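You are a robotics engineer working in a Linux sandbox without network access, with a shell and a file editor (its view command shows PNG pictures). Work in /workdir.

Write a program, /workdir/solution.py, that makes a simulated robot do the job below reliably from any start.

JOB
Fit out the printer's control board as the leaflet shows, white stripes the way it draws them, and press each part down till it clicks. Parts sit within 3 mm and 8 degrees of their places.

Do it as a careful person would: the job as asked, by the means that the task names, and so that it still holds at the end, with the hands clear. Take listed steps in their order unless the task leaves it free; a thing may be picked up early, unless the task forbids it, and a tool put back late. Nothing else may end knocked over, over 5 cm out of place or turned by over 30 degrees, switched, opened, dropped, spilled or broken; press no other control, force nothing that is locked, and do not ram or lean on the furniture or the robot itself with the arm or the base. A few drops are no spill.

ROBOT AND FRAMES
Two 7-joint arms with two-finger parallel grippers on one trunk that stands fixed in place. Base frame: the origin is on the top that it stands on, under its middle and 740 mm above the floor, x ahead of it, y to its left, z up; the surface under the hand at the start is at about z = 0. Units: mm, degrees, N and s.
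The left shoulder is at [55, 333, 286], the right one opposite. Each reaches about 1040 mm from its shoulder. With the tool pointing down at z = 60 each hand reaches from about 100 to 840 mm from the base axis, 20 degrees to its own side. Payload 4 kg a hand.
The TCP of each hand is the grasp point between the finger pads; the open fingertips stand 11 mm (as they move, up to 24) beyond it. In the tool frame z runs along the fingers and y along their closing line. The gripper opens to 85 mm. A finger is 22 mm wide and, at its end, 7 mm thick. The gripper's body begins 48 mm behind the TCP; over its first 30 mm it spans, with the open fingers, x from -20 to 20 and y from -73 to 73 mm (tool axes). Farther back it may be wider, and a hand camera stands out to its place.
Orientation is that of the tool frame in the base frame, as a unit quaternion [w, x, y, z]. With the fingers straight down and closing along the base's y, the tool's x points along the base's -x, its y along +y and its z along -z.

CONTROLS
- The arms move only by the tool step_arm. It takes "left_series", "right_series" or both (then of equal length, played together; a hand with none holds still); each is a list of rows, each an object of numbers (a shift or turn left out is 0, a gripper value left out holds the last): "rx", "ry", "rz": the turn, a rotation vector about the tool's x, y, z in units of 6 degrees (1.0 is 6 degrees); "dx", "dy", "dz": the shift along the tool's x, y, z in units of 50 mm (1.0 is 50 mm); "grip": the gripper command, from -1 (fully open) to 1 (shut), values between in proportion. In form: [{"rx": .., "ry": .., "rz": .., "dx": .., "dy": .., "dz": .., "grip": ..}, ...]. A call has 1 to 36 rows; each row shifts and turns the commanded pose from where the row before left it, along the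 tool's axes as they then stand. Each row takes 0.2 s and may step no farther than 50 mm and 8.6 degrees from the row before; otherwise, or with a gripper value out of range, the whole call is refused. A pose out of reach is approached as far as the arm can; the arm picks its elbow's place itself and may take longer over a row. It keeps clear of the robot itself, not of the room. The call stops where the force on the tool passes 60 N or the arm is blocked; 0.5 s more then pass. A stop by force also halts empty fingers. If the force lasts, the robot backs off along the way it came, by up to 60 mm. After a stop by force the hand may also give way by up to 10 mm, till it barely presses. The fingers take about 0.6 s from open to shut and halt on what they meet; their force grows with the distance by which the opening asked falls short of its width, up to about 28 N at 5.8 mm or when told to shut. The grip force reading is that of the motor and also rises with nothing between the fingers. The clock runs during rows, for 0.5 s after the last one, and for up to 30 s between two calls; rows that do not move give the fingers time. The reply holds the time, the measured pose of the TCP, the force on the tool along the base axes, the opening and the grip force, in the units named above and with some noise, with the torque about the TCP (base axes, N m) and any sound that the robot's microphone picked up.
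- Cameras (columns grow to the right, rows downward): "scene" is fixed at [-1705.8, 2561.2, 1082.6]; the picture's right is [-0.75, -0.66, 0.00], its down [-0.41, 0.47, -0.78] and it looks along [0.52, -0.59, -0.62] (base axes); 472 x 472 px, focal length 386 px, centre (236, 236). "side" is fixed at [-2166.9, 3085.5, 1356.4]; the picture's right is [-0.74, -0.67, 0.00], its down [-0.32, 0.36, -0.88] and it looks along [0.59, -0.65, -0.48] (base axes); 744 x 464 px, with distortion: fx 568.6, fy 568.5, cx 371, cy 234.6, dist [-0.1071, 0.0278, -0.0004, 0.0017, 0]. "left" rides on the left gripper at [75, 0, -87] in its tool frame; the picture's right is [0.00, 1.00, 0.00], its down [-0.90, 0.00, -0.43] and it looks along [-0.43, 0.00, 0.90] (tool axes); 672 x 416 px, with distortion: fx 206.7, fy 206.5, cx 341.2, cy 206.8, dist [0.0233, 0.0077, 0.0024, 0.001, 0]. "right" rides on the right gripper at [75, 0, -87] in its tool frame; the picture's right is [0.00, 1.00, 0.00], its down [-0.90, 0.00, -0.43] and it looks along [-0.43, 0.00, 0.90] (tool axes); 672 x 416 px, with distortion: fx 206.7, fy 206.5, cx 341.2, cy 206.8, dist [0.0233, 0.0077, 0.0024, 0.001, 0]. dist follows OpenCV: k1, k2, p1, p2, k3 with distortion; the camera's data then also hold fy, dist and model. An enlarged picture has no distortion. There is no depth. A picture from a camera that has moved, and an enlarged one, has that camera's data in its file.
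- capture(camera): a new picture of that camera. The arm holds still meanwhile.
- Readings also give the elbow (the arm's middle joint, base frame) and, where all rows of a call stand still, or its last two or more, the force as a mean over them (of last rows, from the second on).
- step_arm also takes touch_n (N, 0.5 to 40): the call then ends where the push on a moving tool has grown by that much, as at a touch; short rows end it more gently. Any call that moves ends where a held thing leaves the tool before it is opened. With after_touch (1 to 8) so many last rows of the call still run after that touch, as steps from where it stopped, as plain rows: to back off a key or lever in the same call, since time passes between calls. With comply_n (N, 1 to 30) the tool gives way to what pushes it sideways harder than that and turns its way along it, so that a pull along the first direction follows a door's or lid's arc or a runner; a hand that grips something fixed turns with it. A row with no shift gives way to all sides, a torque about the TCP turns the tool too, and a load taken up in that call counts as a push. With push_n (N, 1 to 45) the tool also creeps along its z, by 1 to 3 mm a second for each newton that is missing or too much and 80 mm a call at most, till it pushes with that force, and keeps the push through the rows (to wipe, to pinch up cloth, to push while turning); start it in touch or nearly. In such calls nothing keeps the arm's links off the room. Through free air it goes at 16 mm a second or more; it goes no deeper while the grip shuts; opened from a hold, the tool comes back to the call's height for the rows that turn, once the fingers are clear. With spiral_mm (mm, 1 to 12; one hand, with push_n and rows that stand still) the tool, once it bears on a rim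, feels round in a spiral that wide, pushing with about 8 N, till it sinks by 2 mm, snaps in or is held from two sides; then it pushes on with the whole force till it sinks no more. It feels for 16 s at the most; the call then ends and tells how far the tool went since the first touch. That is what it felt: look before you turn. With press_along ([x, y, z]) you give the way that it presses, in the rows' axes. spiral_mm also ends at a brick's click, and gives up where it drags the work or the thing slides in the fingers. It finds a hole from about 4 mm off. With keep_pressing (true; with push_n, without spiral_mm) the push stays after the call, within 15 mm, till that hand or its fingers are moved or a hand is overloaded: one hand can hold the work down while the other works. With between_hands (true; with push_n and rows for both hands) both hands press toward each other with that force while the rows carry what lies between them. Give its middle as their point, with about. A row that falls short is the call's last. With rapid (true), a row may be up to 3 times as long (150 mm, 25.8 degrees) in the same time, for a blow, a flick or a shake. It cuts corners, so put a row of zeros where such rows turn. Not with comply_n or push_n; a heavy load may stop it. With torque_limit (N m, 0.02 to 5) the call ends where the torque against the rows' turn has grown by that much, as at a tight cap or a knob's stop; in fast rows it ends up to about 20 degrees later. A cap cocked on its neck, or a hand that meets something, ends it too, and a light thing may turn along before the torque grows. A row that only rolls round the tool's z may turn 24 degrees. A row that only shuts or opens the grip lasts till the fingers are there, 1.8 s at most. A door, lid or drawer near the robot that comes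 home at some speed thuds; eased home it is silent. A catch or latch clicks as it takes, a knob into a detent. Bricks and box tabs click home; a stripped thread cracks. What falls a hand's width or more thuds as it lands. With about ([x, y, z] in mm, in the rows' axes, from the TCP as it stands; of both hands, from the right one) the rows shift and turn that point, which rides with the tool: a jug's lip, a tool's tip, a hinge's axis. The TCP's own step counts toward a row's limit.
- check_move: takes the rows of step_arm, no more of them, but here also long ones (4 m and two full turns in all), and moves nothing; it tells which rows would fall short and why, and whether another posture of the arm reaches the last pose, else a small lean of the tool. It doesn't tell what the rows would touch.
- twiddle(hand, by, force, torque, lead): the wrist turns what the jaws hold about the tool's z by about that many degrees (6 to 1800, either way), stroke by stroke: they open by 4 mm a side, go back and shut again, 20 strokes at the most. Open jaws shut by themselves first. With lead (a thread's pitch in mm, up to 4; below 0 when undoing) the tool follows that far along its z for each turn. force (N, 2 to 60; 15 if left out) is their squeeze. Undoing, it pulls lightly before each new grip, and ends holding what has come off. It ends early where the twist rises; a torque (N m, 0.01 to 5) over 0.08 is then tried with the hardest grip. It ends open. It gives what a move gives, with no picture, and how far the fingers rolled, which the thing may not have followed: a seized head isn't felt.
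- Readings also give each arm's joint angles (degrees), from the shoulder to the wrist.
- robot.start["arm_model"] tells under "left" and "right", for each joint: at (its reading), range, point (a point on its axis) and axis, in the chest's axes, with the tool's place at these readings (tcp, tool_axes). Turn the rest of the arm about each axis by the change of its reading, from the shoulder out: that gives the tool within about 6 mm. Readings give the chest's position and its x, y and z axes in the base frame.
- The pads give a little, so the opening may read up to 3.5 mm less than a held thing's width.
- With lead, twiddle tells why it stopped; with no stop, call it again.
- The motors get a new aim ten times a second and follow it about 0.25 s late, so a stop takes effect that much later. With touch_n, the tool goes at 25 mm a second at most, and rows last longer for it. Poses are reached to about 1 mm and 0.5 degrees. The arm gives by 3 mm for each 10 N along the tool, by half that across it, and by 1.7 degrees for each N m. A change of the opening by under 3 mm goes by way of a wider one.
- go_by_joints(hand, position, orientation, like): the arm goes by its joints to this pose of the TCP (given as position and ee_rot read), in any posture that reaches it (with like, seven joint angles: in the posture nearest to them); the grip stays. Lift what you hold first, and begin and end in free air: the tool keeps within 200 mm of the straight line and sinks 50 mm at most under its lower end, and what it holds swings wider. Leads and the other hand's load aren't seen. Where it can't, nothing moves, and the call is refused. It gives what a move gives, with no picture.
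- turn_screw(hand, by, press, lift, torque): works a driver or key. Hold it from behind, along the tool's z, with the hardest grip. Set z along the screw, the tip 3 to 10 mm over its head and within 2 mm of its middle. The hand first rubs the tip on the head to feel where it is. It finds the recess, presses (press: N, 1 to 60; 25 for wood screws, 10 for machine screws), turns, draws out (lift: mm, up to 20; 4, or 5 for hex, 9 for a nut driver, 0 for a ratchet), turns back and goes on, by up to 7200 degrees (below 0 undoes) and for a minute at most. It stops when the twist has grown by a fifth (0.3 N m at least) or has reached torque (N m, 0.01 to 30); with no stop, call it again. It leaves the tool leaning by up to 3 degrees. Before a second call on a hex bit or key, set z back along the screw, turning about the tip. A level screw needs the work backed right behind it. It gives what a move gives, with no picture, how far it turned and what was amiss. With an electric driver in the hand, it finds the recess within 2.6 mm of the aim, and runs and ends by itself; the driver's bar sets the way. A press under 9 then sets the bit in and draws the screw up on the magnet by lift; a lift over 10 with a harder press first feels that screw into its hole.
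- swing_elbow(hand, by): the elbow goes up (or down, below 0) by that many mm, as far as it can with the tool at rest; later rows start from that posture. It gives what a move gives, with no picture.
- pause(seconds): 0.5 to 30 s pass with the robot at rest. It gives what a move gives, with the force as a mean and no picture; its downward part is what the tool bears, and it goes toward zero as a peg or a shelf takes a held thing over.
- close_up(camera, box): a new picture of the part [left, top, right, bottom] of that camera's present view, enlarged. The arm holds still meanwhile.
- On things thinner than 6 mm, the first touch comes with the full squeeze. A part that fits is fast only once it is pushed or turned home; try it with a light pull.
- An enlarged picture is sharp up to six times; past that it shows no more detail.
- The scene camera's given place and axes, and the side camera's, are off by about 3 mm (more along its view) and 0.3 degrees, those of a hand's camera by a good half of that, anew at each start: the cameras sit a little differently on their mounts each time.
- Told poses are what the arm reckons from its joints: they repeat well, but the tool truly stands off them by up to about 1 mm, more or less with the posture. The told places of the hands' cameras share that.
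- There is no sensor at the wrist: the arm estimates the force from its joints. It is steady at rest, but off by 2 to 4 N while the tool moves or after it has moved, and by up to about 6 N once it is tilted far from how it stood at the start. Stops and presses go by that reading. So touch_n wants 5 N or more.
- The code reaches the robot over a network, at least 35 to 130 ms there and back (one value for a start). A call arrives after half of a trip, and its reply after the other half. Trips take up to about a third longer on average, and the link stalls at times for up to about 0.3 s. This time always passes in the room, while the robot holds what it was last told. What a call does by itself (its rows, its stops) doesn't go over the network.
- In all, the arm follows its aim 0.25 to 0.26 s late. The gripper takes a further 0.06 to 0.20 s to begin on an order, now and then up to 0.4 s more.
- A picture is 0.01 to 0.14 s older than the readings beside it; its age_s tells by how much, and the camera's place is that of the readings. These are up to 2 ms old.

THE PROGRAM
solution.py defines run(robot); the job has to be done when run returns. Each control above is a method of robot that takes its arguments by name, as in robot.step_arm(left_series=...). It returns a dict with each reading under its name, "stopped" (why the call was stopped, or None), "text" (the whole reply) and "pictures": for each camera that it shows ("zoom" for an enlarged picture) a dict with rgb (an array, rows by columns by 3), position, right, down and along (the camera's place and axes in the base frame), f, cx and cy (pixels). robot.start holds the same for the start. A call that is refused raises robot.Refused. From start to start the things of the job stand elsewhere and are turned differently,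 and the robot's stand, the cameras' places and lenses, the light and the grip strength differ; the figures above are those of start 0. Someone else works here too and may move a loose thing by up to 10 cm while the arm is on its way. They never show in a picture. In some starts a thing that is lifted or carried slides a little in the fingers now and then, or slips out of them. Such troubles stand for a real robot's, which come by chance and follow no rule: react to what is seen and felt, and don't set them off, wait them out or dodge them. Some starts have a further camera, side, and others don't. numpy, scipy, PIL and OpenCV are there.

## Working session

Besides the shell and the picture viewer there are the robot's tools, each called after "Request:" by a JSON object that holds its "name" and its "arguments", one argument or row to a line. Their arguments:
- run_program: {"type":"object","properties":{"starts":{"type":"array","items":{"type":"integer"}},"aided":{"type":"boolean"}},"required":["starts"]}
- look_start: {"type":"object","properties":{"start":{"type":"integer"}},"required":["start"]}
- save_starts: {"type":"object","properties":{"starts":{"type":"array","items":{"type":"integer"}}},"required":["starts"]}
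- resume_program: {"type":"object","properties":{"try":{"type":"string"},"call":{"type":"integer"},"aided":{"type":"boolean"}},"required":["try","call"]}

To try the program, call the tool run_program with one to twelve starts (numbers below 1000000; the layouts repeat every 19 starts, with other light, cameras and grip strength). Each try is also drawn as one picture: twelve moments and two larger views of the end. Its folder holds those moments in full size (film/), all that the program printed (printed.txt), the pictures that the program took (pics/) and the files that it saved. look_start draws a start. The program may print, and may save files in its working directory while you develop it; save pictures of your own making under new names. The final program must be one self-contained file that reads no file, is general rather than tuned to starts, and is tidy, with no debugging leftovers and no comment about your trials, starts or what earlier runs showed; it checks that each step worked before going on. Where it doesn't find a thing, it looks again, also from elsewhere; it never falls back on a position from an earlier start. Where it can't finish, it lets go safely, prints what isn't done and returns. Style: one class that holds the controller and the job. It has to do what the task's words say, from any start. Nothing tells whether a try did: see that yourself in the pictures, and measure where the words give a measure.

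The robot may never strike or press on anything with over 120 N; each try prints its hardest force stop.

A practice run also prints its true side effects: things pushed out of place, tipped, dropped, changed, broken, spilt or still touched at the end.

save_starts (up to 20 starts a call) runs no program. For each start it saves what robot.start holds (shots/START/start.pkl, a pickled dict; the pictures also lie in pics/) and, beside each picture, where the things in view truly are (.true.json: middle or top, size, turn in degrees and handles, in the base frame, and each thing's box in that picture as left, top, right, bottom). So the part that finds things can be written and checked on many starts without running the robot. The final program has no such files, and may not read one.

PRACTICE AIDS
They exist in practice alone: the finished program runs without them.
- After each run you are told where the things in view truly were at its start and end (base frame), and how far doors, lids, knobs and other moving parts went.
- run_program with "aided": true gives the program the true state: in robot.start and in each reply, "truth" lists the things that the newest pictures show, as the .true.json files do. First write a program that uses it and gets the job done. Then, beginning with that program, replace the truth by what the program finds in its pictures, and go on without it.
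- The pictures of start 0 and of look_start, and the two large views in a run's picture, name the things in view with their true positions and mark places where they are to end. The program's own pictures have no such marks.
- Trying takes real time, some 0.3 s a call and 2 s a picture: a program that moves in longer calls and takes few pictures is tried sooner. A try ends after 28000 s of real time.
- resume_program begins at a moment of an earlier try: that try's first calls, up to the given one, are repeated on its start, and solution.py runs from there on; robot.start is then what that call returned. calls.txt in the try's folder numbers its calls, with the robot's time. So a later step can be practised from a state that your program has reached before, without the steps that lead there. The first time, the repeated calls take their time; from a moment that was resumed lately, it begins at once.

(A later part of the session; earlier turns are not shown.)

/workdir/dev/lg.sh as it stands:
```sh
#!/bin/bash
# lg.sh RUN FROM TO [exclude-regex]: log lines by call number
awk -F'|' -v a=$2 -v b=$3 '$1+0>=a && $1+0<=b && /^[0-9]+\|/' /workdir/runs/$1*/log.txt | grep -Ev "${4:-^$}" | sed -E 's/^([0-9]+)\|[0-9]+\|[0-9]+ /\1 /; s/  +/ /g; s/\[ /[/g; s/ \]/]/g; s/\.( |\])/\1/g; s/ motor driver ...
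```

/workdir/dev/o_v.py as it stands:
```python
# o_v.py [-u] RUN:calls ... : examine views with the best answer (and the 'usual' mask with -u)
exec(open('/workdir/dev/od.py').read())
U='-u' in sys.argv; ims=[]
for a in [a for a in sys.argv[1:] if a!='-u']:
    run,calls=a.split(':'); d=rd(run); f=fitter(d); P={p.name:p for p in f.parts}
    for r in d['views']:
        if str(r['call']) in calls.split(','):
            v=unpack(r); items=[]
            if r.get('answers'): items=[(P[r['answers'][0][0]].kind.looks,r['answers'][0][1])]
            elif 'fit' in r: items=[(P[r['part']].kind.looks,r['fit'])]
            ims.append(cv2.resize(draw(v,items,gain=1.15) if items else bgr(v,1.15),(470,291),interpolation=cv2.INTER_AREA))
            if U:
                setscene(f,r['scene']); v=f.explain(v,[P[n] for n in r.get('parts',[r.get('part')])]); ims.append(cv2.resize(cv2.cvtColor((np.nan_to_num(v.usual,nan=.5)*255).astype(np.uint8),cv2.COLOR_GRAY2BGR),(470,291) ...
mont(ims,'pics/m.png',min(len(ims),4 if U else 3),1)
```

```bash
cd /workdir; W=170 dev/lg.sh 028_start142 489 700 'slide True|snap|board True|! step_arm stopped|None n0|340 855|390 795|nothing' | head -70; python3 dev/o_v.py 028_start142:554,564,602,616
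```

```text
489 seat True True [0.7 -0.2 0] [-0.1 0.1 0] f0.96
489 FITTED CPU
489 ===== yellow relay yellow relay c[496.8 -187.9 12.1] up[0 0 1] yaw-170
489 plan yellow relay left w22 lean0 c1.0 cost 1.0 SEAT
492 sight d[0.6 0.1 0] [0 0 -0.2] f0.95 c0.99
494 sight d[-0.5 -0.1 0] [0 0 0] f0.96 c0.98
496 set_gap gap 22.0 force 32 F[-0.5 -0.3 1.3]
499 hold True [-0.4 0 0.4] [0 0.7 0] f1.00 
499 plan yellow relay left w22 lean0 c1.0 cost 1.0 SEAT
501 TESTDROP yellow relay [26 -13 71]
504 set_gap gap 0.0 force 24 F[0.9 -0.4 0]
507 travel FAILED left [420 745 430] z[0 0 -1] x[0 -1 0] from [36 35 1 97 -15 42 -114]
554 identify right [464 30 30] yellow relay c[467.8 23.2 35.3] up[0.54 -0.28 0.8] yaw26 m 0.84 s 0.87 | other None | alt 0.82
554 survey missing [] (165s)
554 plan yellow relay right w22 lean15 c1.1 cost 1.5 SEAT
557 sight d[-1.1 0.5 0] [-1.2 -1.4 0.1] f0.94 c0.92
559 sight d[0.2 -0.1 -0.2] [-0.5 -0.8 -0.2] f0.97 c0.83
561 set_gap gap 22.0 force 33 F[1.1 -2.3 -0.1]
564 hold True [0 0 0.2] [0 -0.2 0] f0.78 
564 plan yellow relay right w22 lean15 c1.1 cost 1.3 SEAT
569 hold True [-0.5 0 1.2] [0 1.8 0] f0.99 
571 hold True [-0.1 0 0] [0 0 0] f1.00 
578 press_in False at [1.2 -1.7 -0.1] [] (30s)
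584 set_gap gap 0.0 force 28 F[0.3 -0.7 0.8]
586 bring_tips right n77 at [434.6 -27.3 76.5] z[0 0 -1] y[-1 0.03 0] gap 0
592 press_home False (16s)
592 seat False False [0.5 1.2 3.3] [1.7 0.7 0] f0.52
592 plan yellow relay right w19 lean0 c0.5 cost 0.5 SEAT
595 sight d[2.4 -3.1 1.5] [-1.7 -0.7 -0.1] f0.59 c0.89
596 plan yellow relay right w19 lean0 c0.5 cost 0.5 SEAT
599 sight d[-0.8 -0.6 1.2] [0 0 -1.3] f0.24 c0.82
602 identify right [437 -30 42] yellow relay c[434.1 -30.2 38.9] up[0 0.02 1] yaw-92 m 0.98 s 1.00 | other None | alt 0.72
602 look_again yellow relay True
602 plan yellow relay right w19 lean0 c0.5 cost 0.5 SEAT
605 sight d[2.9 0 -4.6] [-0.2 0.1 -0.1] f0.99 c0.99
606 plan yellow relay right w19 lean0 c0.5 cost 0.5 SEAT
609 sight d[0.3 0.2 -0.4] [-0.1 0.2 -0.1] f0.99 c0.99
611 sight d[-0.4 0.1 -0.5] [0.1 2.2 0.1] f0.99 c0.99
613 set_gap gap 19.2 force 33 F[1.8 -0.6 0.3]
616 hold True [0.1 0.1 0.1] [-0.1 0 0.1] f0.94 
616 plan yellow relay right w19 lean0 c0.5 cost 0.5 SEAT
619 hold True [0.1 0.1 0.1] [-0.1 0 0.1] f0.76 
621 hold True [0.2 0.1 0.1] [-0.1 0 0.1] f0.99 
628 press_in False at [3.5 0.5 0.4] [] (31s)
630 plan yellow relay right w19 lean0 c0.5 cost 0.5 SEAT
633 hold True [0.1 0 0.1] [0 0.1 0] f0.84 
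635 hold True [0.2 0 0] [0 0.1 0] f0.98 
642 press_in False at [3.2 0.9 0.2] [] (32s)
644 plan yellow relay right w19 lean0 c0.5 cost 5.3 STAGE yellow relay c[448 148 12] up[0 0 1] yaw180
646 hold True [0.1 0 0] [0 0 0] f0.89 
653 sight d[0.1 0.3 0] [-0.9 -0.3 0.4] f0.99 c0.97
653 plan yellow relay right w19 lean0 c0.5 cost 0.5 SEAT
656 sight d[0 -0.1 -0.2] [-0.1 0 0] f0.99 c0.97
658 sight d[-0.1 0.1 -0.6] [-0.4 0.1 -0.1] f0.97 c0.96
660 set_gap gap 19.2 force 33 F[-0.6 -2.4 -0.7]
663 hold True [-0.1 0 -0.1] [0 0.1 0] f0.85 
663 plan yellow relay right w19 lean0 c0.5 cost 0.5 SEAT
666 hold True [0 0 0.2] [0.1 1.2 -0.1] f0.80 
668 hold True [0 0 0] [0 0 0] f0.66 
674 press_in False at [3.1 -0.5 4.2] [] (35s)
676 plan yellow relay right w19 lean0 c0.5 cost 0.5 SEAT
679 hold True [0 0 0] [0 0 0] f0.75 
681 hold True [0 0 0] [0 0.1 0] f0.63 
687 press_in False at [2 -1 3.8] [] (33s)
690 slide False z75.0 err[-2.3 -1.4 -4.7] F[0 -1 0] 
692 seat False False [3.3 -1.5 1.9] [0.4 -1 -0.5] f0.99
692 plan yellow relay right w19 lean0 c0.5 cost 0.5 SEAT
695 sight d[0.8 -0.2 -1.2] [-0.4 0.1 -0.3] f0.99 c0.99
697 sight d[-0.3 0 -0.6] [0.2 2.2 0] f0.83 c0.98
699 set_gap gap 19.2 force 33 F[1 -2.3 -0.2]
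```

View /workdir/pics/m.png

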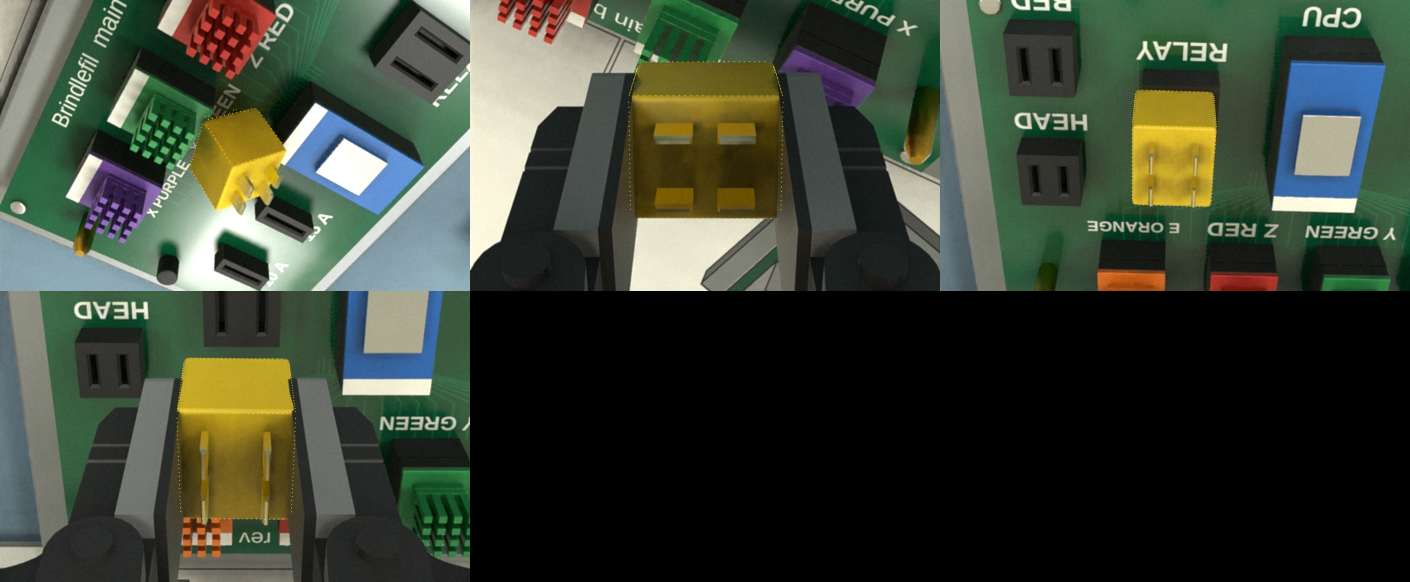

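```bash
cd /workdir; cat src/b_models.py; cat src/c_fit.py
```

```text
# ------------------------------------------------------------------ the things of the job
# A part's frame has its origin in the middle of the face that it sits on, z up, and is turned like
# the board's frame when the part is fitted: x to the right and y to the back, as on the leaflet.

PCB_TOP, SOCKET_TOP, PIN_LENGTH = 21.6, 30.6, 6.0


def module(width, length, pins, pitch, row):
    """What motor drivers and the processor share: header, circuit board, stripe and pins."""
    return [box('black', width, length, 0, 4.4), box('own', width, length, 4.4, 6),
            box('white', width - 0.1, 4.35, 6, 6.1, y=length / 2 - 2.2)] + [
        box('brass', 1, 1.7, -PIN_LENGTH, 0, x, (k - (pins - 1) / 2) * pitch, radius=-1)
        for x in (-row, row) for k in range(pins)]


def blades(width, places):
    return [box('brass', 1, width, -PIN_LENGTH + 0.7, 0, x, y) for x, y in places] + [
        box('brass', 0.6, width - 1, -PIN_LENGTH, -PIN_LENGTH + 0.7, x, y, radius=-1) for x, y in places]


def kind(looks, body, extras=(), handles=(), turns=1, entry=PIN_LENGTH):
    """A kind of part.

    looks: what a camera sees; body: where fingers hold it to fit it; extras: what else is in their way;
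    handles: other boxes, each with an axis, by which they may move it; turns: its symmetry; entry: how deep it goes in.
    """
    return Record(looks=model(looks), body=model([body]), solid=model([body, *extras]), handles=handles,
                  turns=[pose(rotation=turn(Z, 360 * k / turns)) for k in range(turns)], entry=entry)


FINS = (-5.55, -1.85, 1.85, 5.55)
BRIDGE_LEGS = [box('own', 14, 35, 0, 33, x) for x in (-72, 72)]
KINDS = {
    'motor driver': kind(
        module(19, 25, 8, 2.75, 6.35) + [box('black', 8, 8, 6, 6.6, y=-2), box('black', 6.8, 6.8, 6.6, 8, y=-2, radius=-1)],
        box('', 19, 25, 0, 6), [box('', 8, 8, 6, 8, y=-2), box('', 13.7, 21, -PIN_LENGTH, 0)]),
    'heat sink': kind(
        [box('own', 13, 13, 0, 4)] + [box('own', 1.9, 1.9, 4, 13, x, y) for x in FINS for y in FINS],
        box('', 13, 13, 0, 13), [], [(box('', 13, 13, 0, 13), 2)], turns=4, entry=2.0),
    'processor module': kind(
        module(22, 42, 14, 2.75, 7.7) + [box('own', 14, 17, 6, 8.3, y=-0.5), box('steel', 14, 17, 8.3, 8.6, y=-0.5)],
        box('', 22, 42, 0, 6), [box('', 14, 17, 6, 8.6, y=-0.5), box('', 16.4, 38, -PIN_LENGTH, 0)]),
    'relay': kind(
        [box('own', 19, 22, 0, 18, radius=0.7)] + blades(5.2, [(x, y) for x in (-5, 5) for y in (-4.4, 4.4)]),
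        box('', 19, 22, 0, 18), [box('', 11, 14, -PIN_LENGTH, 0)], [(box('', 6, 8, -PIN_LENGTH, 18), 2)], turns=2),
    'fuse': kind(
        [box('own', 5.3, 19, 0, 12.5, radius=0.6), box('own or white', 5.4, 9, 3, 9.5, radius=-1)]
        + blades(5.5, [(0, -4.55), (0, 4.55)]),
        box('', 5.3, 19, 0, 12.5), [box('', 1, 14.6, -PIN_LENGTH, 0)], [(box('', 3, 14, -PIN_LENGTH, 12.5), 2)], turns=2),
    'terminal plug': kind(
        [box('own', 16, 16, 0, 17, radius=0.7), box('white', 14.2, 3.3, 17, 17.2, y=-5.7)]
        + [box('black', 4.7, 0.2, 5, 11.1, x, -8) for x in (-3.8, 3.8)]
        + [box('steel', 4.2, 4.2, 17, 17.2, x, 1, radius=-1) for x in (-3.8, 3.8)]
        + blades(6, [(-3.75, 0), (3.75, 0)]),
        box('', 16, 16, 0, 17), [box('', 8.5, 6, -PIN_LENGTH, 0)], [(box('', 8.5, 6, -PIN_LENGTH, 17), 2)]),
    'fan bridge': kind(
        [box('own', 162, 44, 33, 37), box('black', 40, 40, 37, 47), box('black', 30, 30, 32.9, 33, radius=-1)] + BRIDGE_LEGS,
        box('', 162, 44, 33, 37), [box('', 40, 40, 37, 47), *BRIDGE_LEGS],
        [(leg, 0) for leg in BRIDGE_LEGS] + [(box('', 42, 44, 33, 37, x), 1) for x in (-60, 60)], turns=2, entry=19.5),
}

DRIVER_PLACES = {'purple': -48, 'green': -16, 'red': 16, 'orange': 48}

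# The leaflet's steps in their order: colour, kind and seat on the board of each part.
STEPS = [
    [(colour, 'motor driver', (x, 30, SOCKET_TOP)) for colour, x in DRIVER_PLACES.items()],
    [(colour, 'heat sink', (x, 28, SOCKET_TOP + 6)) for colour, x in DRIVER_PLACES.items()],
    [('blue', 'processor module', (0, -27, SOCKET_TOP))],
    [('yellow', 'relay', (36, -27, SOCKET_TOP))],
    [('red', 'fuse', (-62, -27, SOCKET_TOP)), ('blue', 'fuse', (-34, -27, SOCKET_TOP))],
    [('grey', 'terminal plug', (70, -9, SOCKET_TOP)), ('green', 'terminal plug', (70, -42, SOCKET_TOP))],
    [('pale', 'fan bridge', (0, 30, PCB_TOP))],
]
COLOURS = sorted({colour for step in STEPS for colour, _, _ in step})

SOCKETS = [box('black', width, depth, PCB_TOP, SOCKET_TOP, x, y) for width, depth, x, y in (
    *((19, 25, x, 30) for x in DRIVER_PLACES.values()), (7, 20, -62, -27), (7, 20, -34, -27),
    (22, 42, 0, -27), (19, 22, 36, -27), (16, 16, 70, -9), (16, 16, 70, -42))]
SOCKET_TOPS = model([(paint, (*low[:2], high[2]), high, radius) for paint, low, high, radius in SOCKETS])
PCB = box('lacquer or glare', 176, 120, PCB_TOP - 1.6, PCB_TOP)
BOARD = model([box('plate', 200, 144, 0, 13, radius=-1), PCB, *SOCKETS, box('black', 8, 8, PCB_TOP, 33, -76, -5, radius=-1),
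               *(box('brass', 6, 6, PCB_TOP, 41, x, 30, radius=-1) for x in (-73, 73))])
LETTERING = model([box('', width, 4.5, PCB_TOP, PCB_TOP, x, y) for width, x, y in (
    (88, 0, 54), (124, 0, 12.5), (15, -62, -42), (15, -34, -42), (14, 0, -53), (23, 36, -43), (20, 70, -22), (15, 70, -55),
    *((6, x, y) for x in (-82, 82) for y in (-54, 54)))])


def tray(holders):
    return model([box('tray', 160, 230, 0, 4, radius=-1), *(box('tray', 160, 4, 4, 10, 0, y) for y in (-113, 113)),
                  *(box('tray', 4, 230, 4, 10, x) for x in (-78, 78)),
                  *(box('black', width, depth, 4, 13, x, y) for width, depth, x, y in holders)])


TRAYS = [tray((19, 25, x, y) for x in (-28, 20) for y in (-30, 22)),
         tray([(19, 22, 18, 22), (22, 42, -36, 2), (16, 16, 50, -20), (16, 16, 50, -66), (7, 20, -36, -61), (7, 20, 8, -61)])]

# ------------------------------------------------------------------ pictures
# A view holds a picture, its camera's pose (x right, y down, z along) and its lens.

def project(view, points):
    local = (np.asarray(points, float) - view.pose[:3, 3]) @ view.pose[:3, :3]
    depth = np.maximum(local[..., 2], 1.0)
    x, y = local[..., 0] / depth, local[..., 1] / depth
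    if view.dist is not None:
        k1, k2, p1, p2, k3 = view.dist
        r2 = np.minimum(x * x + y * y, 6.0)
        radial = 1 + r2 * (k1 + r2 * (k2 + r2 * k3))
        x, y = (x * radial + 2 * p1 * x * y + p2 * (r2 + 2 * x * x),
                y * radial + p1 * (r2 + 2 * y * y) + 2 * p2 * x * y)
    return np.stack([view.cx + view.fx * x, view.cy + view.fy * y], -1)


def rays_through(view, pixels):
    pixels = np.asarray(pixels, float)
    local = np.stack([(pixels[..., 0] - view.cx) / view.fx, (pixels[..., 1] - view.cy) / view.fy,
                      np.ones(pixels.shape[:-1])], -1)
    return unit(local @ view.pose[:3, :3].T)


def pixel_size(view, point):
    return np.linalg.norm(point - view.pose[:3, 3]) / view.fx


def inside(view, pixels, margin=0.0):
    rows, columns = view.rgb.shape[:2]
    return ((pixels >= margin) & (pixels <= (columns - 1 - margin, rows - 1 - margin))).all(-1)


def sample(image, pixels):
    """Bilinear samples of an image at a two-dimensional array of pixel positions."""
    pixels = pixels.astype(np.float32)
    return np.float32(cv2.remap(image, pixels[..., 0], pixels[..., 1], cv2.INTER_LINEAR, borderMode=cv2.BORDER_REPLICATE))


def hidden(view, points, occluders):
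    """Which points lie behind one of the (model, pose) pairs."""
    result = np.zeros(len(points), bool)
    for shape, frame in occluders:
        back = inverse(frame)
        eye = carry(back, view.pose[:3, 3])
        result |= cast(shape, eye, carry(back, points) - eye)[0] < 1
    return result


def visible_edges(view, shape, frame, occluders=()):
    """Points on the edges of a model that a view shows, with the face on either side of each."""
    eye = carry(inverse(frame), view.pose[:3, 3])
    pixel = pixel_size(view, carry(frame, shape.middle))
    owner, axis, corner = np.nonzero((shape.radii >= 0)[:, None, None] & ~CORNERS.T)
    radius, along = shape.radii[owner, None], np.eye(3)[axis]
    outward = np.where(CORNERS[corner], 1.0, -1.0) * (1 - along)
    middles = (shape.low + shape.high)[owner] / 2 + outward * ((shape.high - shape.low)[owner] / 2 - radius)
    lengths = (shape.high - shape.low)[owner, axis] - 2 * radius[:, 0] - 5 * pixel
    facing = ((eye - middles) * outward > 0).sum(1)
    tangent = np.cross(along, eye - middles)
    middles += radius * unit(np.where(facing[:, None] == 1, tangent * np.sign((tangent * outward).sum(1))[:, None], outward))
    counts = np.clip(lengths / (6 * pixel), 1, 24).astype(int) * ((facing > 0) & (lengths > 0))
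    edge = np.repeat(np.arange(len(counts)), counts)
    steps = ((np.arange(len(edge)) - (np.cumsum(counts) - counts)[edge] + 0.5) / counts[edge] - 0.5) * lengths[edge]
    points, along, owner = middles[edge] + steps[:, None] * along[edge], along[edge], owner[edge]
    rays = points - eye
    reach = np.linalg.norm(rays, axis=1)
    across = np.cross(along, unit(rays))
    keep = (np.linalg.norm(across, axis=1) > 0.25) & inside(view, project(view, carry(frame, points)), 4)
    across = unit(across)
    slack = shape.radii[owner]
    distance, which, _ = cast(shape, eye, unit(rays))
    keep &= (distance > reach - 0.3) | (which == owner)
    sides = []
    for sign in (-1, 1):
        beside = points + sign * across * (0.7 * pixel + 0.6 * slack)[:, None]
        distance, which, face = cast(shape, eye, unit(beside - eye))
        sides.append(np.where(np.isfinite(distance), 6 * which + face, -1))
        keep &= ~hidden(view, carry(frame, points + sign * across * 5 * pixel), occluders)
    paints = np.array(shape.paints + ('',))
    alike = paints[sides[0] // 6] == paints[sides[1] // 6]
    keep &= ~(alike & (sides[0] % 6 == sides[1] % 6))
    return Record(points=points[keep], across=across[keep], sides=np.array(sides).T[keep],
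                  weight=np.where(alike, 0.3, 1.0)[keep], pixel=pixel)


def face_colours(view, shape, frame, occluders=()):
    """The median colour that the view has on each face of a model and those like it; NaN where none is seen."""
    outline = project(view, carry(frame, shape.corners))
    rows, columns = view.rgb.shape[:2]
    low = np.clip(outline.min(0), 0, (columns - 2, rows - 2))
    high = np.clip(outline.max(0), low + 1, (columns - 1, rows - 1))
    grid = np.stack(np.meshgrid(*np.linspace(low, high, 44).T), -1)
    rays = rays_through(view, grid).reshape(-1, 3)
    distance, which, face = cast(shape, carry(inverse(frame), view.pose[:3, 3]), rays @ frame[:3, :3])
    seen = np.isfinite(distance)
    seen[seen] = ~hidden(view, view.pose[:3, 3] + rays[seen] * distance[seen, None], occluders)
    colours = sample(view.rgb, grid).reshape(-1, 3)[seen]
    faces = (6 * which + face)[seen]
    alike = (6 * np.unique(shape.paints, return_inverse=True)[1][:, None] + np.arange(6)).ravel()
    planes = np.stack([shape.low, shape.high], -1).ravel().round(1)
    table = np.full((len(alike) + 1, 3), np.nan)
    for groups, enough in ((alike, 1), (alike * 1000 + planes, 12)):
        for group, count in zip(*np.unique(groups[faces], return_counts=True)):
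            if count >= enough:
                table[:-1][groups == group] = np.median(colours[groups[faces] == group], 0)
    return table


def match_edges(view, shape, frame, reach, occluders=()):
    """For each visible edge point, the picture's edge within reach (mm) across it."""
    edges = visible_edges(view, shape, frame, occluders)
    if len(edges.points) < 4:
        return None
    start = project(view, carry(frame, edges.points))
    normal = unit(project(view, carry(frame, edges.points + 0.1 * edges.across)) - start)
    span = max(3, round(reach / edges.pixel))
    steps = np.arange(-span - 3, span + 4)
    line = start[:, None] + steps[:, None] * normal[:, None]
    tangent = (normal[:, ::-1] * (1, -1))[:, None]
    profile = sum(sample(view.rgb, line + k * tangent) for k in (-2.4, -0.8, 0.8, 2.4)) / 4
    slope = ndimage.gaussian_filter1d(profile, 1.0, axis=1, order=1, mode='nearest')
    colours = face_colours(view, shape, frame, occluders)[edges.sides]
    colours = np.where(np.isnan(colours), profile[:, [0, -1]], colours)
    expected = unit(colours[:, 1] - colours[:, 0])
    strength = np.maximum(np.einsum('nkc,nc->nk', slope, expected), 0)
    peak = (strength >= np.roll(strength, 1, 1)) & (strength > np.roll(strength, -1, 1)) & (abs(steps) <= span)
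    best = (peak * np.sqrt(strength) * np.exp(-0.7 * (steps / span) ** 2)).argmax(1).clip(1, len(steps) - 2)
    each = np.arange(len(best))
    before, at, after = (strength[each, best + k] for k in (-1, 0, 1))
    offset = steps[best] + np.clip((before - after) / (2 * np.minimum(before - 2 * at + after, -1e-6)), -1, 1)
    edges.normal, edges.view = normal, view
    edges.target = (start * normal).sum(1) + offset
    faint = np.clip(1.2 + colours.mean((1, 2)) / 30, 0, 4)
    edges.found = peak[each, best] * np.clip(at / faint, 0, 1)
    edges.plain = np.where(edges.sides.min(1) < 0, 1, np.linalg.norm(colours[:, 1] - colours[:, 0], axis=1) / (12 * faint)).clip(0.1, 1)
    return edges


def edge_errors(edges, frame):
    return (project(edges.view, carry(frame, edges.points)) * edges.normal).sum(1) - edges.target


def refine(views, shape, frame, freedom=(30, 30, 30, 30, 30, 30), reaches=(1.5, 1.0, 0.6, 0.4), occluders=()):
    """Fits a model's pose to the edges in the views.

    freedom is how far the pose may be off: mm along and degrees about the base axes.
    Returns the pose and the share of the model's edges that the pictures bear out.
    """
    centre = carry(frame, shape.middle)
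    about = carry(frame, shape.middle + (shape.size + 4) * (np.array(list(np.ndindex(7, 7, 3))) / (6, 6, 2) - 0.5))
    occluders = [one for one in occluders if any(hidden(view, about, [one]).any() for view in views)]

    def moved(step):
        rotation = Rotation.from_rotvec(step[3:], degrees=True).as_matrix()
        return pose(centre + step[:3] - rotation @ centre, rotation) @ frame

    step, support, prior = np.zeros(6), 0.0, 1 / np.square(freedom)
    for reach in reaches:
        found = [match_edges(view, shape, moved(step), reach, occluders) for view in views]
        found = [edges for edges in found if edges is not None]
        if not found:
            return frame, 0.0

        def errors(step):
            return np.concatenate([edge_errors(edges, moved(step)) for edges in found])

        wanted = np.concatenate([edges.weight for edges in found])
        weight = wanted * np.concatenate([edges.found for edges in found])
        pixel = np.concatenate([np.full(len(edges.weight), edges.pixel) for edges in found])
        error = errors(step)
        jacobian = np.stack([(errors(step + 0.01 * d) - error) / 0.01 for d in np.eye(6)], 1)
        change = np.zeros(6)
        for scale in (0.6, 0.4, 0.3, 0.2, 0.2):
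            spread = np.maximum(scale * reach / pixel, 0.6)
            trust = 0.15 * weight / (1 + ((error + jacobian @ change) / spread) ** 2)
            change = -np.linalg.solve(jacobian.T @ (trust[:, None] * jacobian) + np.diag(prior),
                                      jacobian.T @ (trust * error) + prior * step)
        step += change
        support = weight @ (abs(errors(step)) < np.maximum(1.3, 0.25 / pixel)) / wanted.sum()
    return moved(step), float(support)


def firmness(view, shape, frame, occluders=(), ways=range(0, 180, 15), unseen=0.0):
    """The share of a model's edges that a view bears out, in that way (degrees in the picture) in which it is least.

    Edges between faces that look alike count for little. unseen is what it comes to where no edge shows.
    """
    edges = match_edges(view, shape, frame, 0.6, occluders)
    if edges is None:
        return unseen
    good = edges.found * (abs(edge_errors(edges, frame)) < max(1.3, 0.25 / edges.pixel))
    directions = np.array([turn(Z, way)[:2, 0] for way in ways])
    weights = (edges.plain * np.sqrt(edges.weight))[:, None] * (edges.normal @ directions.T) ** 4
    return float(((good @ weights + 0.3 * unseen) / (weights.sum(0) + 0.3)).min())


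def line_support(view, lines, blur):
    """How strong the picture's edge is along each line; lines is an array (..., 2, 3) of end points."""
    ends = project(view, lines).reshape(-1, 2, 2)
    spots = ends[:, :1] + np.linspace(0, 1, 8)[:, None] * (ends[:, 1:] - ends[:, :1])
    normal = blur * unit((ends[:, 1:] - ends[:, :1])[..., ::-1] * (1, -1))
    image = cv2.GaussianBlur(np.float32(view.rgb), (0, 0), blur)
    step = (sample(image, spots + normal) - sample(image, spots - normal)) * inside(view, spots)[..., None]
    return np.sqrt(np.linalg.norm(step.mean(1), axis=1)).reshape(lines.shape[:-2])
```

```bash
cd /workdir; cat src/f_match.py; sed -n 1,213p src/e_paint.py
```

```text
# ------------------------------------------------------------------ telling a part and its pose

PATCH, SPINS = 32, 36


def templates(shape):
    """How a model looks from all round: the axes of each look in its frame, and a mask for each paint."""
    heights = np.linspace(-1, 1, 242)[1:-1]
    around = np.arange(len(heights)) * math.pi * (3 - math.sqrt(5))
    level = np.sqrt(1 - heights ** 2)
    axes = np.array([aligning(Z, along) for along in np.column_stack([level * np.cos(around), level * np.sin(around), heights])])
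    cell = np.linalg.norm(shape.size) / (PATCH - 3)
    line = (np.arange(PATCH) - (PATCH - 1) / 2) * cell
    grid = np.stack([*np.meshgrid(line, line), np.full((PATCH, PATCH), -100)], -1).reshape(-1, 3)
    labels = []
    for look in axes:
        distance, which, _ = cast(shape, shape.middle + grid @ look.T, np.tile(look[:, 2], (len(grid), 1)))
        labels.append(np.where(np.isfinite(distance), np.array(shape.paints)[which], ''))
    return Record(axes=axes, cell=cell, masks={paint: (np.array(labels) == paint).astype(np.float32) for paint in set(shape.paints)})


def evidence(painted, usual):
    """How much more each pixel speaks for a paint than for the background, from -1 to 1.

    usual is how well the background explains each pixel, and NaN where nothing can be told.
    """
    return np.nan_to_num(np.log((painted + 0.1) / (usual + 0.1)) / math.log(11))


def area_of(paint, tones, usual):
    """How many of some pixels plainly speak for a paint."""
    return (evidence(share(tones, paint), usual) > 0.5).sum()


def likely_poses(view, point, kind, colour, count):
    """The poses near a point at which a part best explains a view, each with the area (mm2) that speaks for it."""
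    looks, room = kind.templates, 6
    axes = aligning(view.pose[:3, 2], point - view.pose[:3, 3]) @ view.pose[:3, :3]
    side = PATCH + 2 * room
    line = (np.arange(3 * side) - (3 * side - 1) / 2) * looks.cell / 2
    pixels = project(view, point + np.stack(np.meshgrid(line, line), -1) @ axes[:, :2].T)
    tones, usual = sample(view.tones, pixels), np.where(inside(view, pixels), sample(view.usual, pixels), np.nan)
    scores = 0.0
    for paint, masks in looks.masks.items():
        image = cv2.blur(evidence(share(tones, paint_of(paint, colour)), usual).astype(np.float32), (3, 3))
        spun = []
        for spin in range(SPINS):
            linear = 2 * turn(Z, 360 * spin / SPINS)[:2, :2]
            matrix = np.column_stack([linear, (3 * side - 1) / 2 - linear.sum(1) * (side - 1) / 2])
            spun.append(cv2.warpAffine(image, matrix, (side, side), flags=cv2.INTER_LINEAR | cv2.WARP_INVERSE_MAP))
        windows = np.lib.stride_tricks.sliding_window_view(np.array(spun), (PATCH, PATCH), (1, 2))
        scores = scores + windows.reshape(-1, PATCH * PATCH) @ masks.T
    scores = scores.reshape(SPINS, -1, len(looks.axes)) * looks.cell ** 2
    shifts, scores = scores.argmax(1).ravel(), scores.max(1).ravel()
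    spins = np.array([axes @ turn(Z, 360 * spin / SPINS) for spin in range(SPINS)])
    rotations = (spins[:, None] @ looks.axes.transpose(0, 2, 1)).reshape(-1, 3, 3)
    ranks, found = scores + 0.05 * abs(scores.max()) * (abs(rotations[:, 2]).max(1) > 0.985), []
    while len(found) < count:
        best = ranks.argmax()
        row, column = divmod(shifts[best], 2 * room + 1)
        middle = point + spins[best // len(looks.axes)] @ (column - room, row - room, 0) * looks.cell
        found.append((pose(middle - rotations[best] @ kind.looks.middle, rotations[best]), scores[best]))
        for same in kind.turns:
            ranks[np.einsum('nij,ij->n', rotations, rotations[best] @ same[:3, :3]) > 2.75] = -np.inf
    return found


def paint_match(view, shape, frame, colour, unexplained=0.0):
    """How well a view bears out a model at a pose: by its paints (-1 to 1), and by the shades of its faces (0 to 1).

    unexplained is the area (mm2) of the blob that the model should account for.
    """
    outline = project(view, carry(frame, shape.corners))
    grid = np.stack(np.meshgrid(*np.linspace(outline.min(0), outline.max(0), 60).T), -1)
    rays = rays_through(view, grid).reshape(-1, 3) @ frame[:3, :3]
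    distance, which, face = cast(shape, carry(inverse(frame), view.pose[:3, 3]), rays)
    tones, usual = sample(view.tones, grid).reshape(-1, 3), sample(view.usual, grid).ravel()
    seen = np.isfinite(distance + usual) & inside(view, grid).ravel()
    if seen.sum() < 20:
        return 0.0, 0.0
    tones, usual, which, face = tones[seen], usual[seen], which[seen], face[seen]
    paints, index = np.unique(shape.paints, return_inverse=True)
    speaking = sum(evidence(share(tones[index[which] == k], paint_of(paint, colour)), usual[index[which] == k]).sum()
                   for k, paint in enumerate(paints))
    cell = np.ptp(outline, axis=0).prod() * (pixel_size(view, carry(frame, shape.middle)) / 59) ** 2
    possible = max(evidence(1.0, usual).sum(), unexplained / cell, 0.3 * len(usual))
    tops = np.unique(shape.high[:, 2], return_inverse=True)[1]
    groups = np.unique((tops[which] * len(paints) + index[which]) * 6 + face, return_inverse=True)[1]
    shades = np.log(tones[:, 2] + 0.1)
    means = np.bincount(groups, shades) / np.bincount(groups)
    return max(-1.0, speaking / possible), means[groups].var() / (shades.var() + 0.003)


def own_colour(view, shape, frame, colour):
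    """How well a colour suits the faces of a model that bear the part's own, from 0 to 1; 0 where few of them show."""
    outline = project(view, carry(frame, shape.corners))
    grid = np.stack(np.meshgrid(*np.linspace(outline.min(0), outline.max(0), 60).T), -1)
    distance, which, _ = cast(shape, carry(inverse(frame), view.pose[:3, 3]), rays_through(view, grid).reshape(-1, 3) @ frame[:3, :3])
    own = np.isfinite(distance) & (np.array(shape.paints)[which] == 'own')
    return float(share(sample(view.tones, grid).reshape(-1, 3)[own], colour).mean()) if own.sum() > 400 else 0.0


def blob_near(view, point):
    """The pixels of what the background doesn't explain at a point, thin lines left out."""
    pixel = pixel_size(view, point)
    disc = cv2.getStructuringElement(cv2.MORPH_ELLIPSE, (int(2.2 / pixel) | 1,) * 2)
    distance = np.linalg.norm(np.indices(view.usual.shape)[::-1].T - project(view, point), axis=2).T * pixel
    strange = ((view.usual < 0.5) & (view.ground | (distance < 16))).astype(np.uint8)
    for first, second in ((cv2.MORPH_OPEN, cv2.MORPH_CLOSE), (cv2.MORPH_CLOSE, cv2.MORPH_OPEN)):
        patches = ndimage.label(cv2.morphologyEx(cv2.morphologyEx(strange, first, disc), second, disc))[0]
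        weights = np.bincount(patches.ravel(), (np.exp(-np.square(distance / 12)) * (patches > 0)).ravel()) * pixel ** 2
        if weights.max() > 3:
            return patches == weights.argmax()
    return np.zeros(strange.shape, bool)


def laid_flat(kind, frame):
    """The nearest pose at which a face of a part's body is level."""
    up = abs(frame[2, :3]).argmax()
    rotation = aligning(frame[:3, up] * np.sign(frame[2, up]), Z) @ frame[:3, :3]
    return pose(carry(frame, kind.body.middle) - rotation @ kind.body.middle, rotation)


def outlines_apart(kind, a, b):
    """How far the corners of a part's body at one pose are, at the most, from those at another."""
    return np.linalg.norm(carry(a, kind.body.corners)[:, None] - carry(b, kind.body.corners), axis=2).min(1).max()


def look_alikes(kind, frame):
    """The poses at which a part's body has about the same outline as at this one."""
    body, rotations = kind.body, []
    for other in Rotation.create_group('O').as_matrix():
        fresh = not any(np.allclose(other, known @ same[:3, :3]) for known in rotations for same in kind.turns)
        if fresh and np.allclose(abs(other) @ body.size, body.size, rtol=0.2):
            rotations.append(other)
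    return [frame @ pose(body.middle - rotation @ body.middle, rotation) for rotation in rotations]


def stripe_turn(view, kind, frame):
    """The turn about its z that puts a part's stripe, if it has one, where a view shows it; None where that isn't plain."""
    if 'white' not in kind.looks.paints:
        return pose()
    if angle(frame[:3, 2], view.pose[:3, 3] - frame[:3, 3]) > 75:
        return None
    stripe = kind.looks.paints.index('white')
    low, high = kind.looks.low[stripe], kind.looks.high[stripe]
    edge, outward = min(low[1], high[1], key=abs), np.sign(low[1])
    spots = np.array([[(x, edge + outward * y, high[2]) for x in np.linspace(0.8 * low[0], 0.8 * high[0], 15)]
                      for y in (1.2, 0.7, -0.7, -1.2)])
    turns = [pose(rotation=turn(Z, yaw)) for yaw in range(0, 360, 90 if np.ptp(kind.body.size[:2]) < 1 else 180)]
    shades = np.log([sample(view.rgb, project(view, carry(frame @ one, spots))).min(-1) + 6 for one in turns])
    contrasts = np.median(shades[:, :2].mean(1) - shades[:, 2:].mean(1), 1)
    second, best = np.sort(contrasts)[-2:]
    return turns[contrasts.argmax()] if best > max(0.18, second + 0.1) else None


def squeezed(hold, grip):
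    """How a part that lay at a pose in the tool's frame sits once the pads have shut round a point of it."""
    across = abs(hold[1, :3]).argmax()
    rotation = aligning(hold[:3, across] * np.sign(hold[1, across]), Y) @ hold[:3, :3]
    return pose(carry(hold, grip) * (1, 0, 1) - rotation @ grip, rotation)


def fit_in_fingers(view, kind, colour, hold):
    """A held part's pose in the tool's frame, and how firm that fit is. hold is where it was; it may have slid since."""
    back, middle = inverse(view.tool), carry(hold, kind.body.middle)
    local = Record(**{**vars(view), 'pose': back @ view.pose})
    occluders = [(shape, back @ frame) for shape, frame in view.occluders]
    across = unit(np.cross(Y, middle - local.pose[:3, 3]))

    def fitted(shift, lean, freedom, reaches):
        start = pose(middle + shift * across, turn(Y, lean)) @ shifted(hold, -middle)
        frame = refine([local], kind.looks, start, freedom, reaches, occluders)[0]
        firm = firmness(local, kind.looks, frame, occluders, ways=[90], unseen=0.5)
        change = 0.03 * np.linalg.norm(carry(frame, kind.body.middle) - middle) + 0.008 * apart(hold, frame)[1]
        shades = paint_match(view, kind.looks, view.tool @ frame, colour)[1]
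        return Record(frame=frame, firm=firm, rank=firm + 0.4 * shades - change)

    answers = [fitted(0, 0, (0.3, 0.3, 0.3, 0.4, 0.4, 0.4), (0.8, 0.6, 0.4))]
    answers[0].rank += 0.1
    if answers[0].firm < 0.8:
        answers += [fitted(shift, lean, (0.8, 0.3, 0.8, 0.5, 3, 0.5), (1.2, 0.8, 0.5, 0.4))
                    for shift in (0, -1.2, 1.2, -2.5, 2.5, -4.5, 4.5, -6.5, 6.5) for lean in (0, -8, 8, -16, 16, -26, 26)]
    best = max(answers, key=lambda one: one.rank)
    return best.frame, best.firm


# ------------------------------------------------------------------ colours
# Tones are hue, saturation and brightness, balanced so that the bench and the lightest things keep their colours.

BENCH_COLOUR, LIGHT_COLOUR = np.array([0.762, 0.895, 1.0]), np.array([1.6, 1.555, 1.43])
ANY_HUE = (-180, 360)
PAINTS = {
    'bench': ((192, 217), (0.15, 0.32), (0.3, 1.35)),
    'blue': ((205, 232), (0.34, 2), (0.3, 9)),
    'green': ((110, 170), (0.2, 2), (0.15, 9)),
    'red': ((-15, 11), (0.25, 2), (0.2, 9)),
    'orange': ((12, 33), (0.38, 2), (0.2, 9)),
    'yellow': ((35, 60), (0.42, 2), (0.4, 9)),
    'purple': ((245, 295), (0.2, 2), (0.15, 9)),
    'brass': ((28, 62), (0.08, 0.6), (0.45, 9)),
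    'tray': ((20, 65), (0.055, 0.28), (0.6, 9)),
    'black': (ANY_HUE, (-1, 0.2), (-1, 0.58)),
    'grey': (ANY_HUE, (-1, 0.11), (0.45, 1.35)),
    'pale': (ANY_HUE, (-1, 0.11), (0.7, 1.8)),
    'steel': (ANY_HUE, (-1, 0.14), (0.45, 9)),
    'plate': (ANY_HUE, (-1, 0.14), (0.45, 9)),
    'lacquer': ((65, 180), (0.07, 2), (0.1, 9)),
    'glare': (ANY_HUE, (-1, 0.24), (0.7, 9)),
    'white': (ANY_HUE, (-1, 0.16), (1.15, 9)),
}


def anchor_colours(views):
    """The commonest bluish colour in some pictures, and that of their lightest things."""
    logs = np.log(np.vstack([view.rgb[::8, ::8].reshape(-1, 3) for view in views]) + 6.0)
    tints, blueness = logs - logs.mean(1, keepdims=True), logs[:, 2] - logs[:, 0]
    colour = np.median(logs[blueness > np.percentile(blueness, 80)], 0)
    for _ in range(5):
        alike = (np.linalg.norm(tints - colour + colour.mean(), axis=1) < 0.06) & (abs(logs.mean(1) - colour.mean()) < 0.4)
        colour = np.median(logs[alike], 0)
    lightest = logs[np.argsort(logs.mean(1))[int(0.95 * len(logs)):]]
    return np.exp(colour), np.exp(np.median(lightest, 0))


def tones_of(view, anchors):
    bench, light = anchors
    colours = cv2.GaussianBlur(np.float32(view.rgb), (0, 0), 0.7) + 6
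    gains = np.log(BENCH_COLOUR / bench), np.log(LIGHT_COLOUR / light)
    lightness = np.clip((colours.mean(2, keepdims=True) - bench.mean()) / (light.mean() - bench.mean()), 0, 1)
    balanced = (colours * np.exp(gains[0] + lightness * (gains[1] - gains[0]))).astype(np.float32)
    tones = cv2.cvtColor(balanced, cv2.COLOR_RGB2HSV)
    tones[..., 0] = (tones[..., 0] + 35) % 360 - 35
    return tones


def share(tones, paint):
    """How well each pixel's tone suits a paint, from 0 to 1."""
    if ' or ' in paint:
        return np.maximum.reduce([share(tones, one) for one in paint.split(' or ')])
    result = 1.0
    for k, ((low, high), softness) in enumerate(zip(PAINTS[paint], (10, 0.06, 0.2))):
        result = result * np.clip(np.minimum(tones[..., k] - low, high - tones[..., k]) / softness + 0.5, 0, 1)
    return result


def paint_of(name, colour):
    return name.replace('own', colour)


def silhouette(view, shape, frame, margin, boxes=None):
    """The pixels that a model's boxes, grown by a margin, cover."""
    mask = np.zeros(view.rgb.shape[:2], np.uint8)
    grown = carry(frame, shape.corners.reshape(-1, 8, 3) + margin * (2 * CORNERS - 1))
    for corners in grown if boxes is None else grown[boxes]:
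        depth = (corners - view.pose[:3, 3]) @ view.pose[:3, 2] - 20
        ahead, behind = np.nonzero(np.outer(depth > 0, depth <= 0))
        cuts = corners[ahead] + (corners[behind] - corners[ahead]) * (depth[ahead] / (depth[ahead] - depth[behind]))[:, None]
        if depth.max() > 0:
            outline = project(view, np.vstack([corners[depth > 0], cuts]))
            cv2.fillConvexPoly(mask, cv2.convexHull(outline.astype(np.int32)), 1)
    return mask.view(bool)


def bare_board(view, frame):
    """For the paints of the board, how well each pixel suits it: the plate doesn't show through the circuit board,
    and what is lighter than that is round about lies on it, but for lettering and for glare, which has no edge."""
    top = silhouette(view, model([PCB]), frame, -0.7)
    bare = top & ~silhouette(view, model(SOCKETS), frame, 1.0) & (share(view.tones, PCB[0]) > 0.5)
    if bare.sum() < 100:
        return {}
    shades, pixel = np.log(view.tones[..., 2] + 0.05), pixel_size(view, carry(frame, PCB_TOP * Z))
    filled = np.clip(np.where(bare, shades, np.median(shades[bare])) * 50 + 150, 0, 255).astype(np.uint8)
    around = cv2.medianBlur(cv2.resize(filled, None, fx=pixel / 2, fy=pixel / 2, interpolation=cv2.INTER_NEAREST), 25)
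    suits = np.clip(2.5 - top * (shades - (cv2.resize(around, shades.shape[::-1]) - 150.0) / 50) / 0.14, 0, 1)
    patches = ndimage.label(top & (ndimage.gaussian_gradient_magnitude(shades, 1.5) < 0.02 + 0.02 * pixel))[0]
    green = np.bincount(patches.ravel(), (bare * suits * share(view.tones, 'lacquer')).ravel())
    smooth = (patches > 0) & (green[patches] * pixel ** 2 > 200)
    letters = silhouette(view, LETTERING, frame, 0.8) * (1 - share(view.tones, 'green'))
    suits = np.maximum.reduce([suits, letters, ndimage.binary_dilation(smooth, iterations=2)])
    on_sockets = silhouette(view, SOCKET_TOPS, frame, -0.5) * share(view.tones, 'green')
    return {'plate': ~top, PCB[0]: (suits * (1 - on_sockets)).astype(np.float32)}


# ------------------------------------------------------------------ the plan of the bench
# A plan is an array with a row for each CELL mm along y and a column for each along x.

CELL = 2.0
PLAN_X, PLAN_Y = np.arange(0, 860, CELL), np.arange(-780, 1100, CELL)


def cell_of(point):
    return abs(PLAN_Y - point[1]).argmin(), abs(PLAN_X - point[0]).argmin()


def plan_to_picture(view, height):
    lens = np.array([[view.fx, 0, view.cx], [0, view.fy, view.cy], [0, 0, 1]])
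    return lens @ inverse(view.pose)[:3] @ np.array([[CELL, 0, PLAN_X[0]], [0, CELL, PLAN_Y[0]], [0, 0, height], [0, 0, 1]])


def plan_of(view, image, height):
    """An image of a view laid on the level plane at a height; NaN where it doesn't reach."""
    return cv2.warpPerspective(image.astype(np.float32), plan_to_picture(view, height), (len(PLAN_X), len(PLAN_Y)),
                               flags=cv2.INTER_LINEAR | cv2.WARP_INVERSE_MAP, borderValue=np.nan)


def paint_plan(views, paint, height):
    """How much of a paint the views show, on average, at each place at a height."""
    total, count = 0.0, 1e-3
    for view in views:
        plan = plan_of(view, share(view.tones, paint), height)
        total, count = total + np.nan_to_num(plan), count + np.isfinite(plan)
    return (total / count).astype(np.float32)


def locate(views, shape, colour):
    """Some poses at which a big flat model, with bare bench round it, matches the paints from above, and how well."""
    ring = 8.0
    step = 2 * CELL
    reach = math.ceil((np.hypot(*shape.size[:2]) / 2 + ring) / step)
    line = np.arange(-2 * reach, 2 * reach + 1) * CELL
    spots = np.stack([*np.meshgrid(line, line), np.full((len(line),) * 2, 100.0)], -1)
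    distance, which, _ = cast(shape, spots.reshape(-1, 3), np.tile(-Z, (spots[..., 0].size, 1)))
    paints = np.where(np.isfinite(distance), np.array([paint_of(name, colour) for name in shape.paints])[which], '')
    paints[(paints == '') & (abs(spots[..., :2]) < shape.size[:2] / 2 + ring).all(-1).ravel()] = 'bench'
    layers = []
    for paint in set(paints) - {''}:
        mask = paints == paint
        height = np.median(np.maximum(0, 100 - distance[mask]))
        layers.append((cv2.pyrDown(paint_plan(views, paint, height)), mask.reshape(len(line), -1) / np.float32(mask.sum() ** 0.75)))
    yaws, scores, found = np.arange(0, 360, 5), [], []
    for yaw in yaws:
        rotation = cv2.getRotationMatrix2D((2 * reach, 2 * reach), -int(yaw), 1)
        scores.append(sum(cv2.filter2D(plan, -1, cv2.pyrDown(cv2.warpAffine(kernel, rotation, kernel.shape)),
                                       borderType=cv2.BORDER_CONSTANT) for plan, kernel in layers))
    scores = np.array(scores) * 4 / sum(kernel.sum() for _, kernel in layers)
    while len(found) < 3:
        k, row, column = np.unravel_index(scores.argmax(), scores.shape)
        found.append((pose((PLAN_X[2 * column], PLAN_Y[2 * row], 0), turn(Z, yaws[k])), scores.max()))
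        scores[:, max(0, row - 20):row + 20, max(0, column - 20):column + 20] = 0
    return found


def rectangles(mask):
    """Covers a mask with rectangles: first row, first column, rows and columns of each."""
    left = mask.copy()
    for row, column in np.argwhere(mask):
        if left[row, column]:
            columns = np.argmin(np.append(mask[row, column:], False))
            rows = np.argmin(np.append(mask[row:, column:column + columns].all(1), False))
            left[row:row + rows, column:column + columns] = False
            yield row, column, rows, columns


def opened(mask, size):
    """The parts of a plan's mask that are at least so many mm wide."""
    square = np.ones((int(size / CELL) | 1,) * 2, np.uint8)
    return cv2.morphologyEx(mask.astype(np.uint8), cv2.MORPH_OPEN, square).view(bool)


def boxes_over(heights):
    """Boxes that cover a plan of heights."""
    heights, step = ndimage.maximum_filter(heights, 3)[1::3, 1::3], 3 * CELL
    levels = (0, 14, 24, 40, 60, 85, 110, 140, 170, 200, 235, 275, 360)
    return [box('', columns * step, rows * step, 0, top, PLAN_X[1] + (column + (columns - 1) / 2) * step,
                PLAN_Y[1] + (row + (rows - 1) / 2) * step)
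            for below, top in zip(levels, levels[1:]) if ((heights > below) & (heights <= top)).any()
            for row, column, rows, columns in rectangles(heights > below)]


def big_heights(big, lofty, board):
    """How tall the big things of a plan may be. The one that stands by the board is the leaflet, which leans back.

    lofty is what shows well above the bench: it adds things whose sides mirror the bench.
    """
    patches, count = ndimage.label(big)
    leaflet = np.zeros(big.shape, bool)
    if count and board is not None:
        nearness = 1 / (100 + np.hypot(PLAN_X - board[0, 3], PLAN_Y[:, None] - board[1, 3])) ** 2
        leaflet = patches == 1 + np.argmax(ndimage.sum(nearness, patches, range(1, count + 1)))
    index, others = np.arange(len(PLAN_X)), big & ~leaflet
    depth = CELL * (index - np.maximum.accumulate(np.where(leaflet, 0, index), 1))
    lofty = opened(lofty, 30) & ndimage.maximum_filter(others, (int(260 / CELL), int(30 / CELL)))
    return np.maximum.reduce([np.minimum(2.05 * depth + 5, 275) * leaflet, 140 * ndimage.maximum_filter(others | lofty, 5),
                              360 * ndimage.binary_dilation(opened(others, 100), iterations=15, mask=others)])


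def bench_outline(bare):
    """From the plan of bare bench: the plan of the whole bench top, and the pose of the wall behind it."""
    patches = ndimage.label(opened(bare, 14))[0]
    rows, columns = np.nonzero((patches > 0) & (np.bincount(patches.ravel())[patches] * CELL ** 2 > 12000))
    hull = cv2.convexHull(np.column_stack([columns, rows]).astype(np.int32))[:, 0]
    sides = np.roll(hull, -1, 0) - hull
    far = (sides[:, 1] - 5 * abs(sides[:, 0])).argmax()
    slope = sides[far, 0] / sides[far, 1]
    corner = round(hull[far, 0] - slope * hull[far, 1])
    top = cv2.fillConvexPoly(np.zeros(bare.shape, np.uint8), cv2.convexHull(np.vstack([hull, (corner, 0)]).astype(np.int32)), 1)
    return ndimage.binary_erosion(top, iterations=3), pose((PLAN_X[0] + CELL * corner, PLAN_Y[0], 0), turn(Z, -math.degrees(slope)))
```

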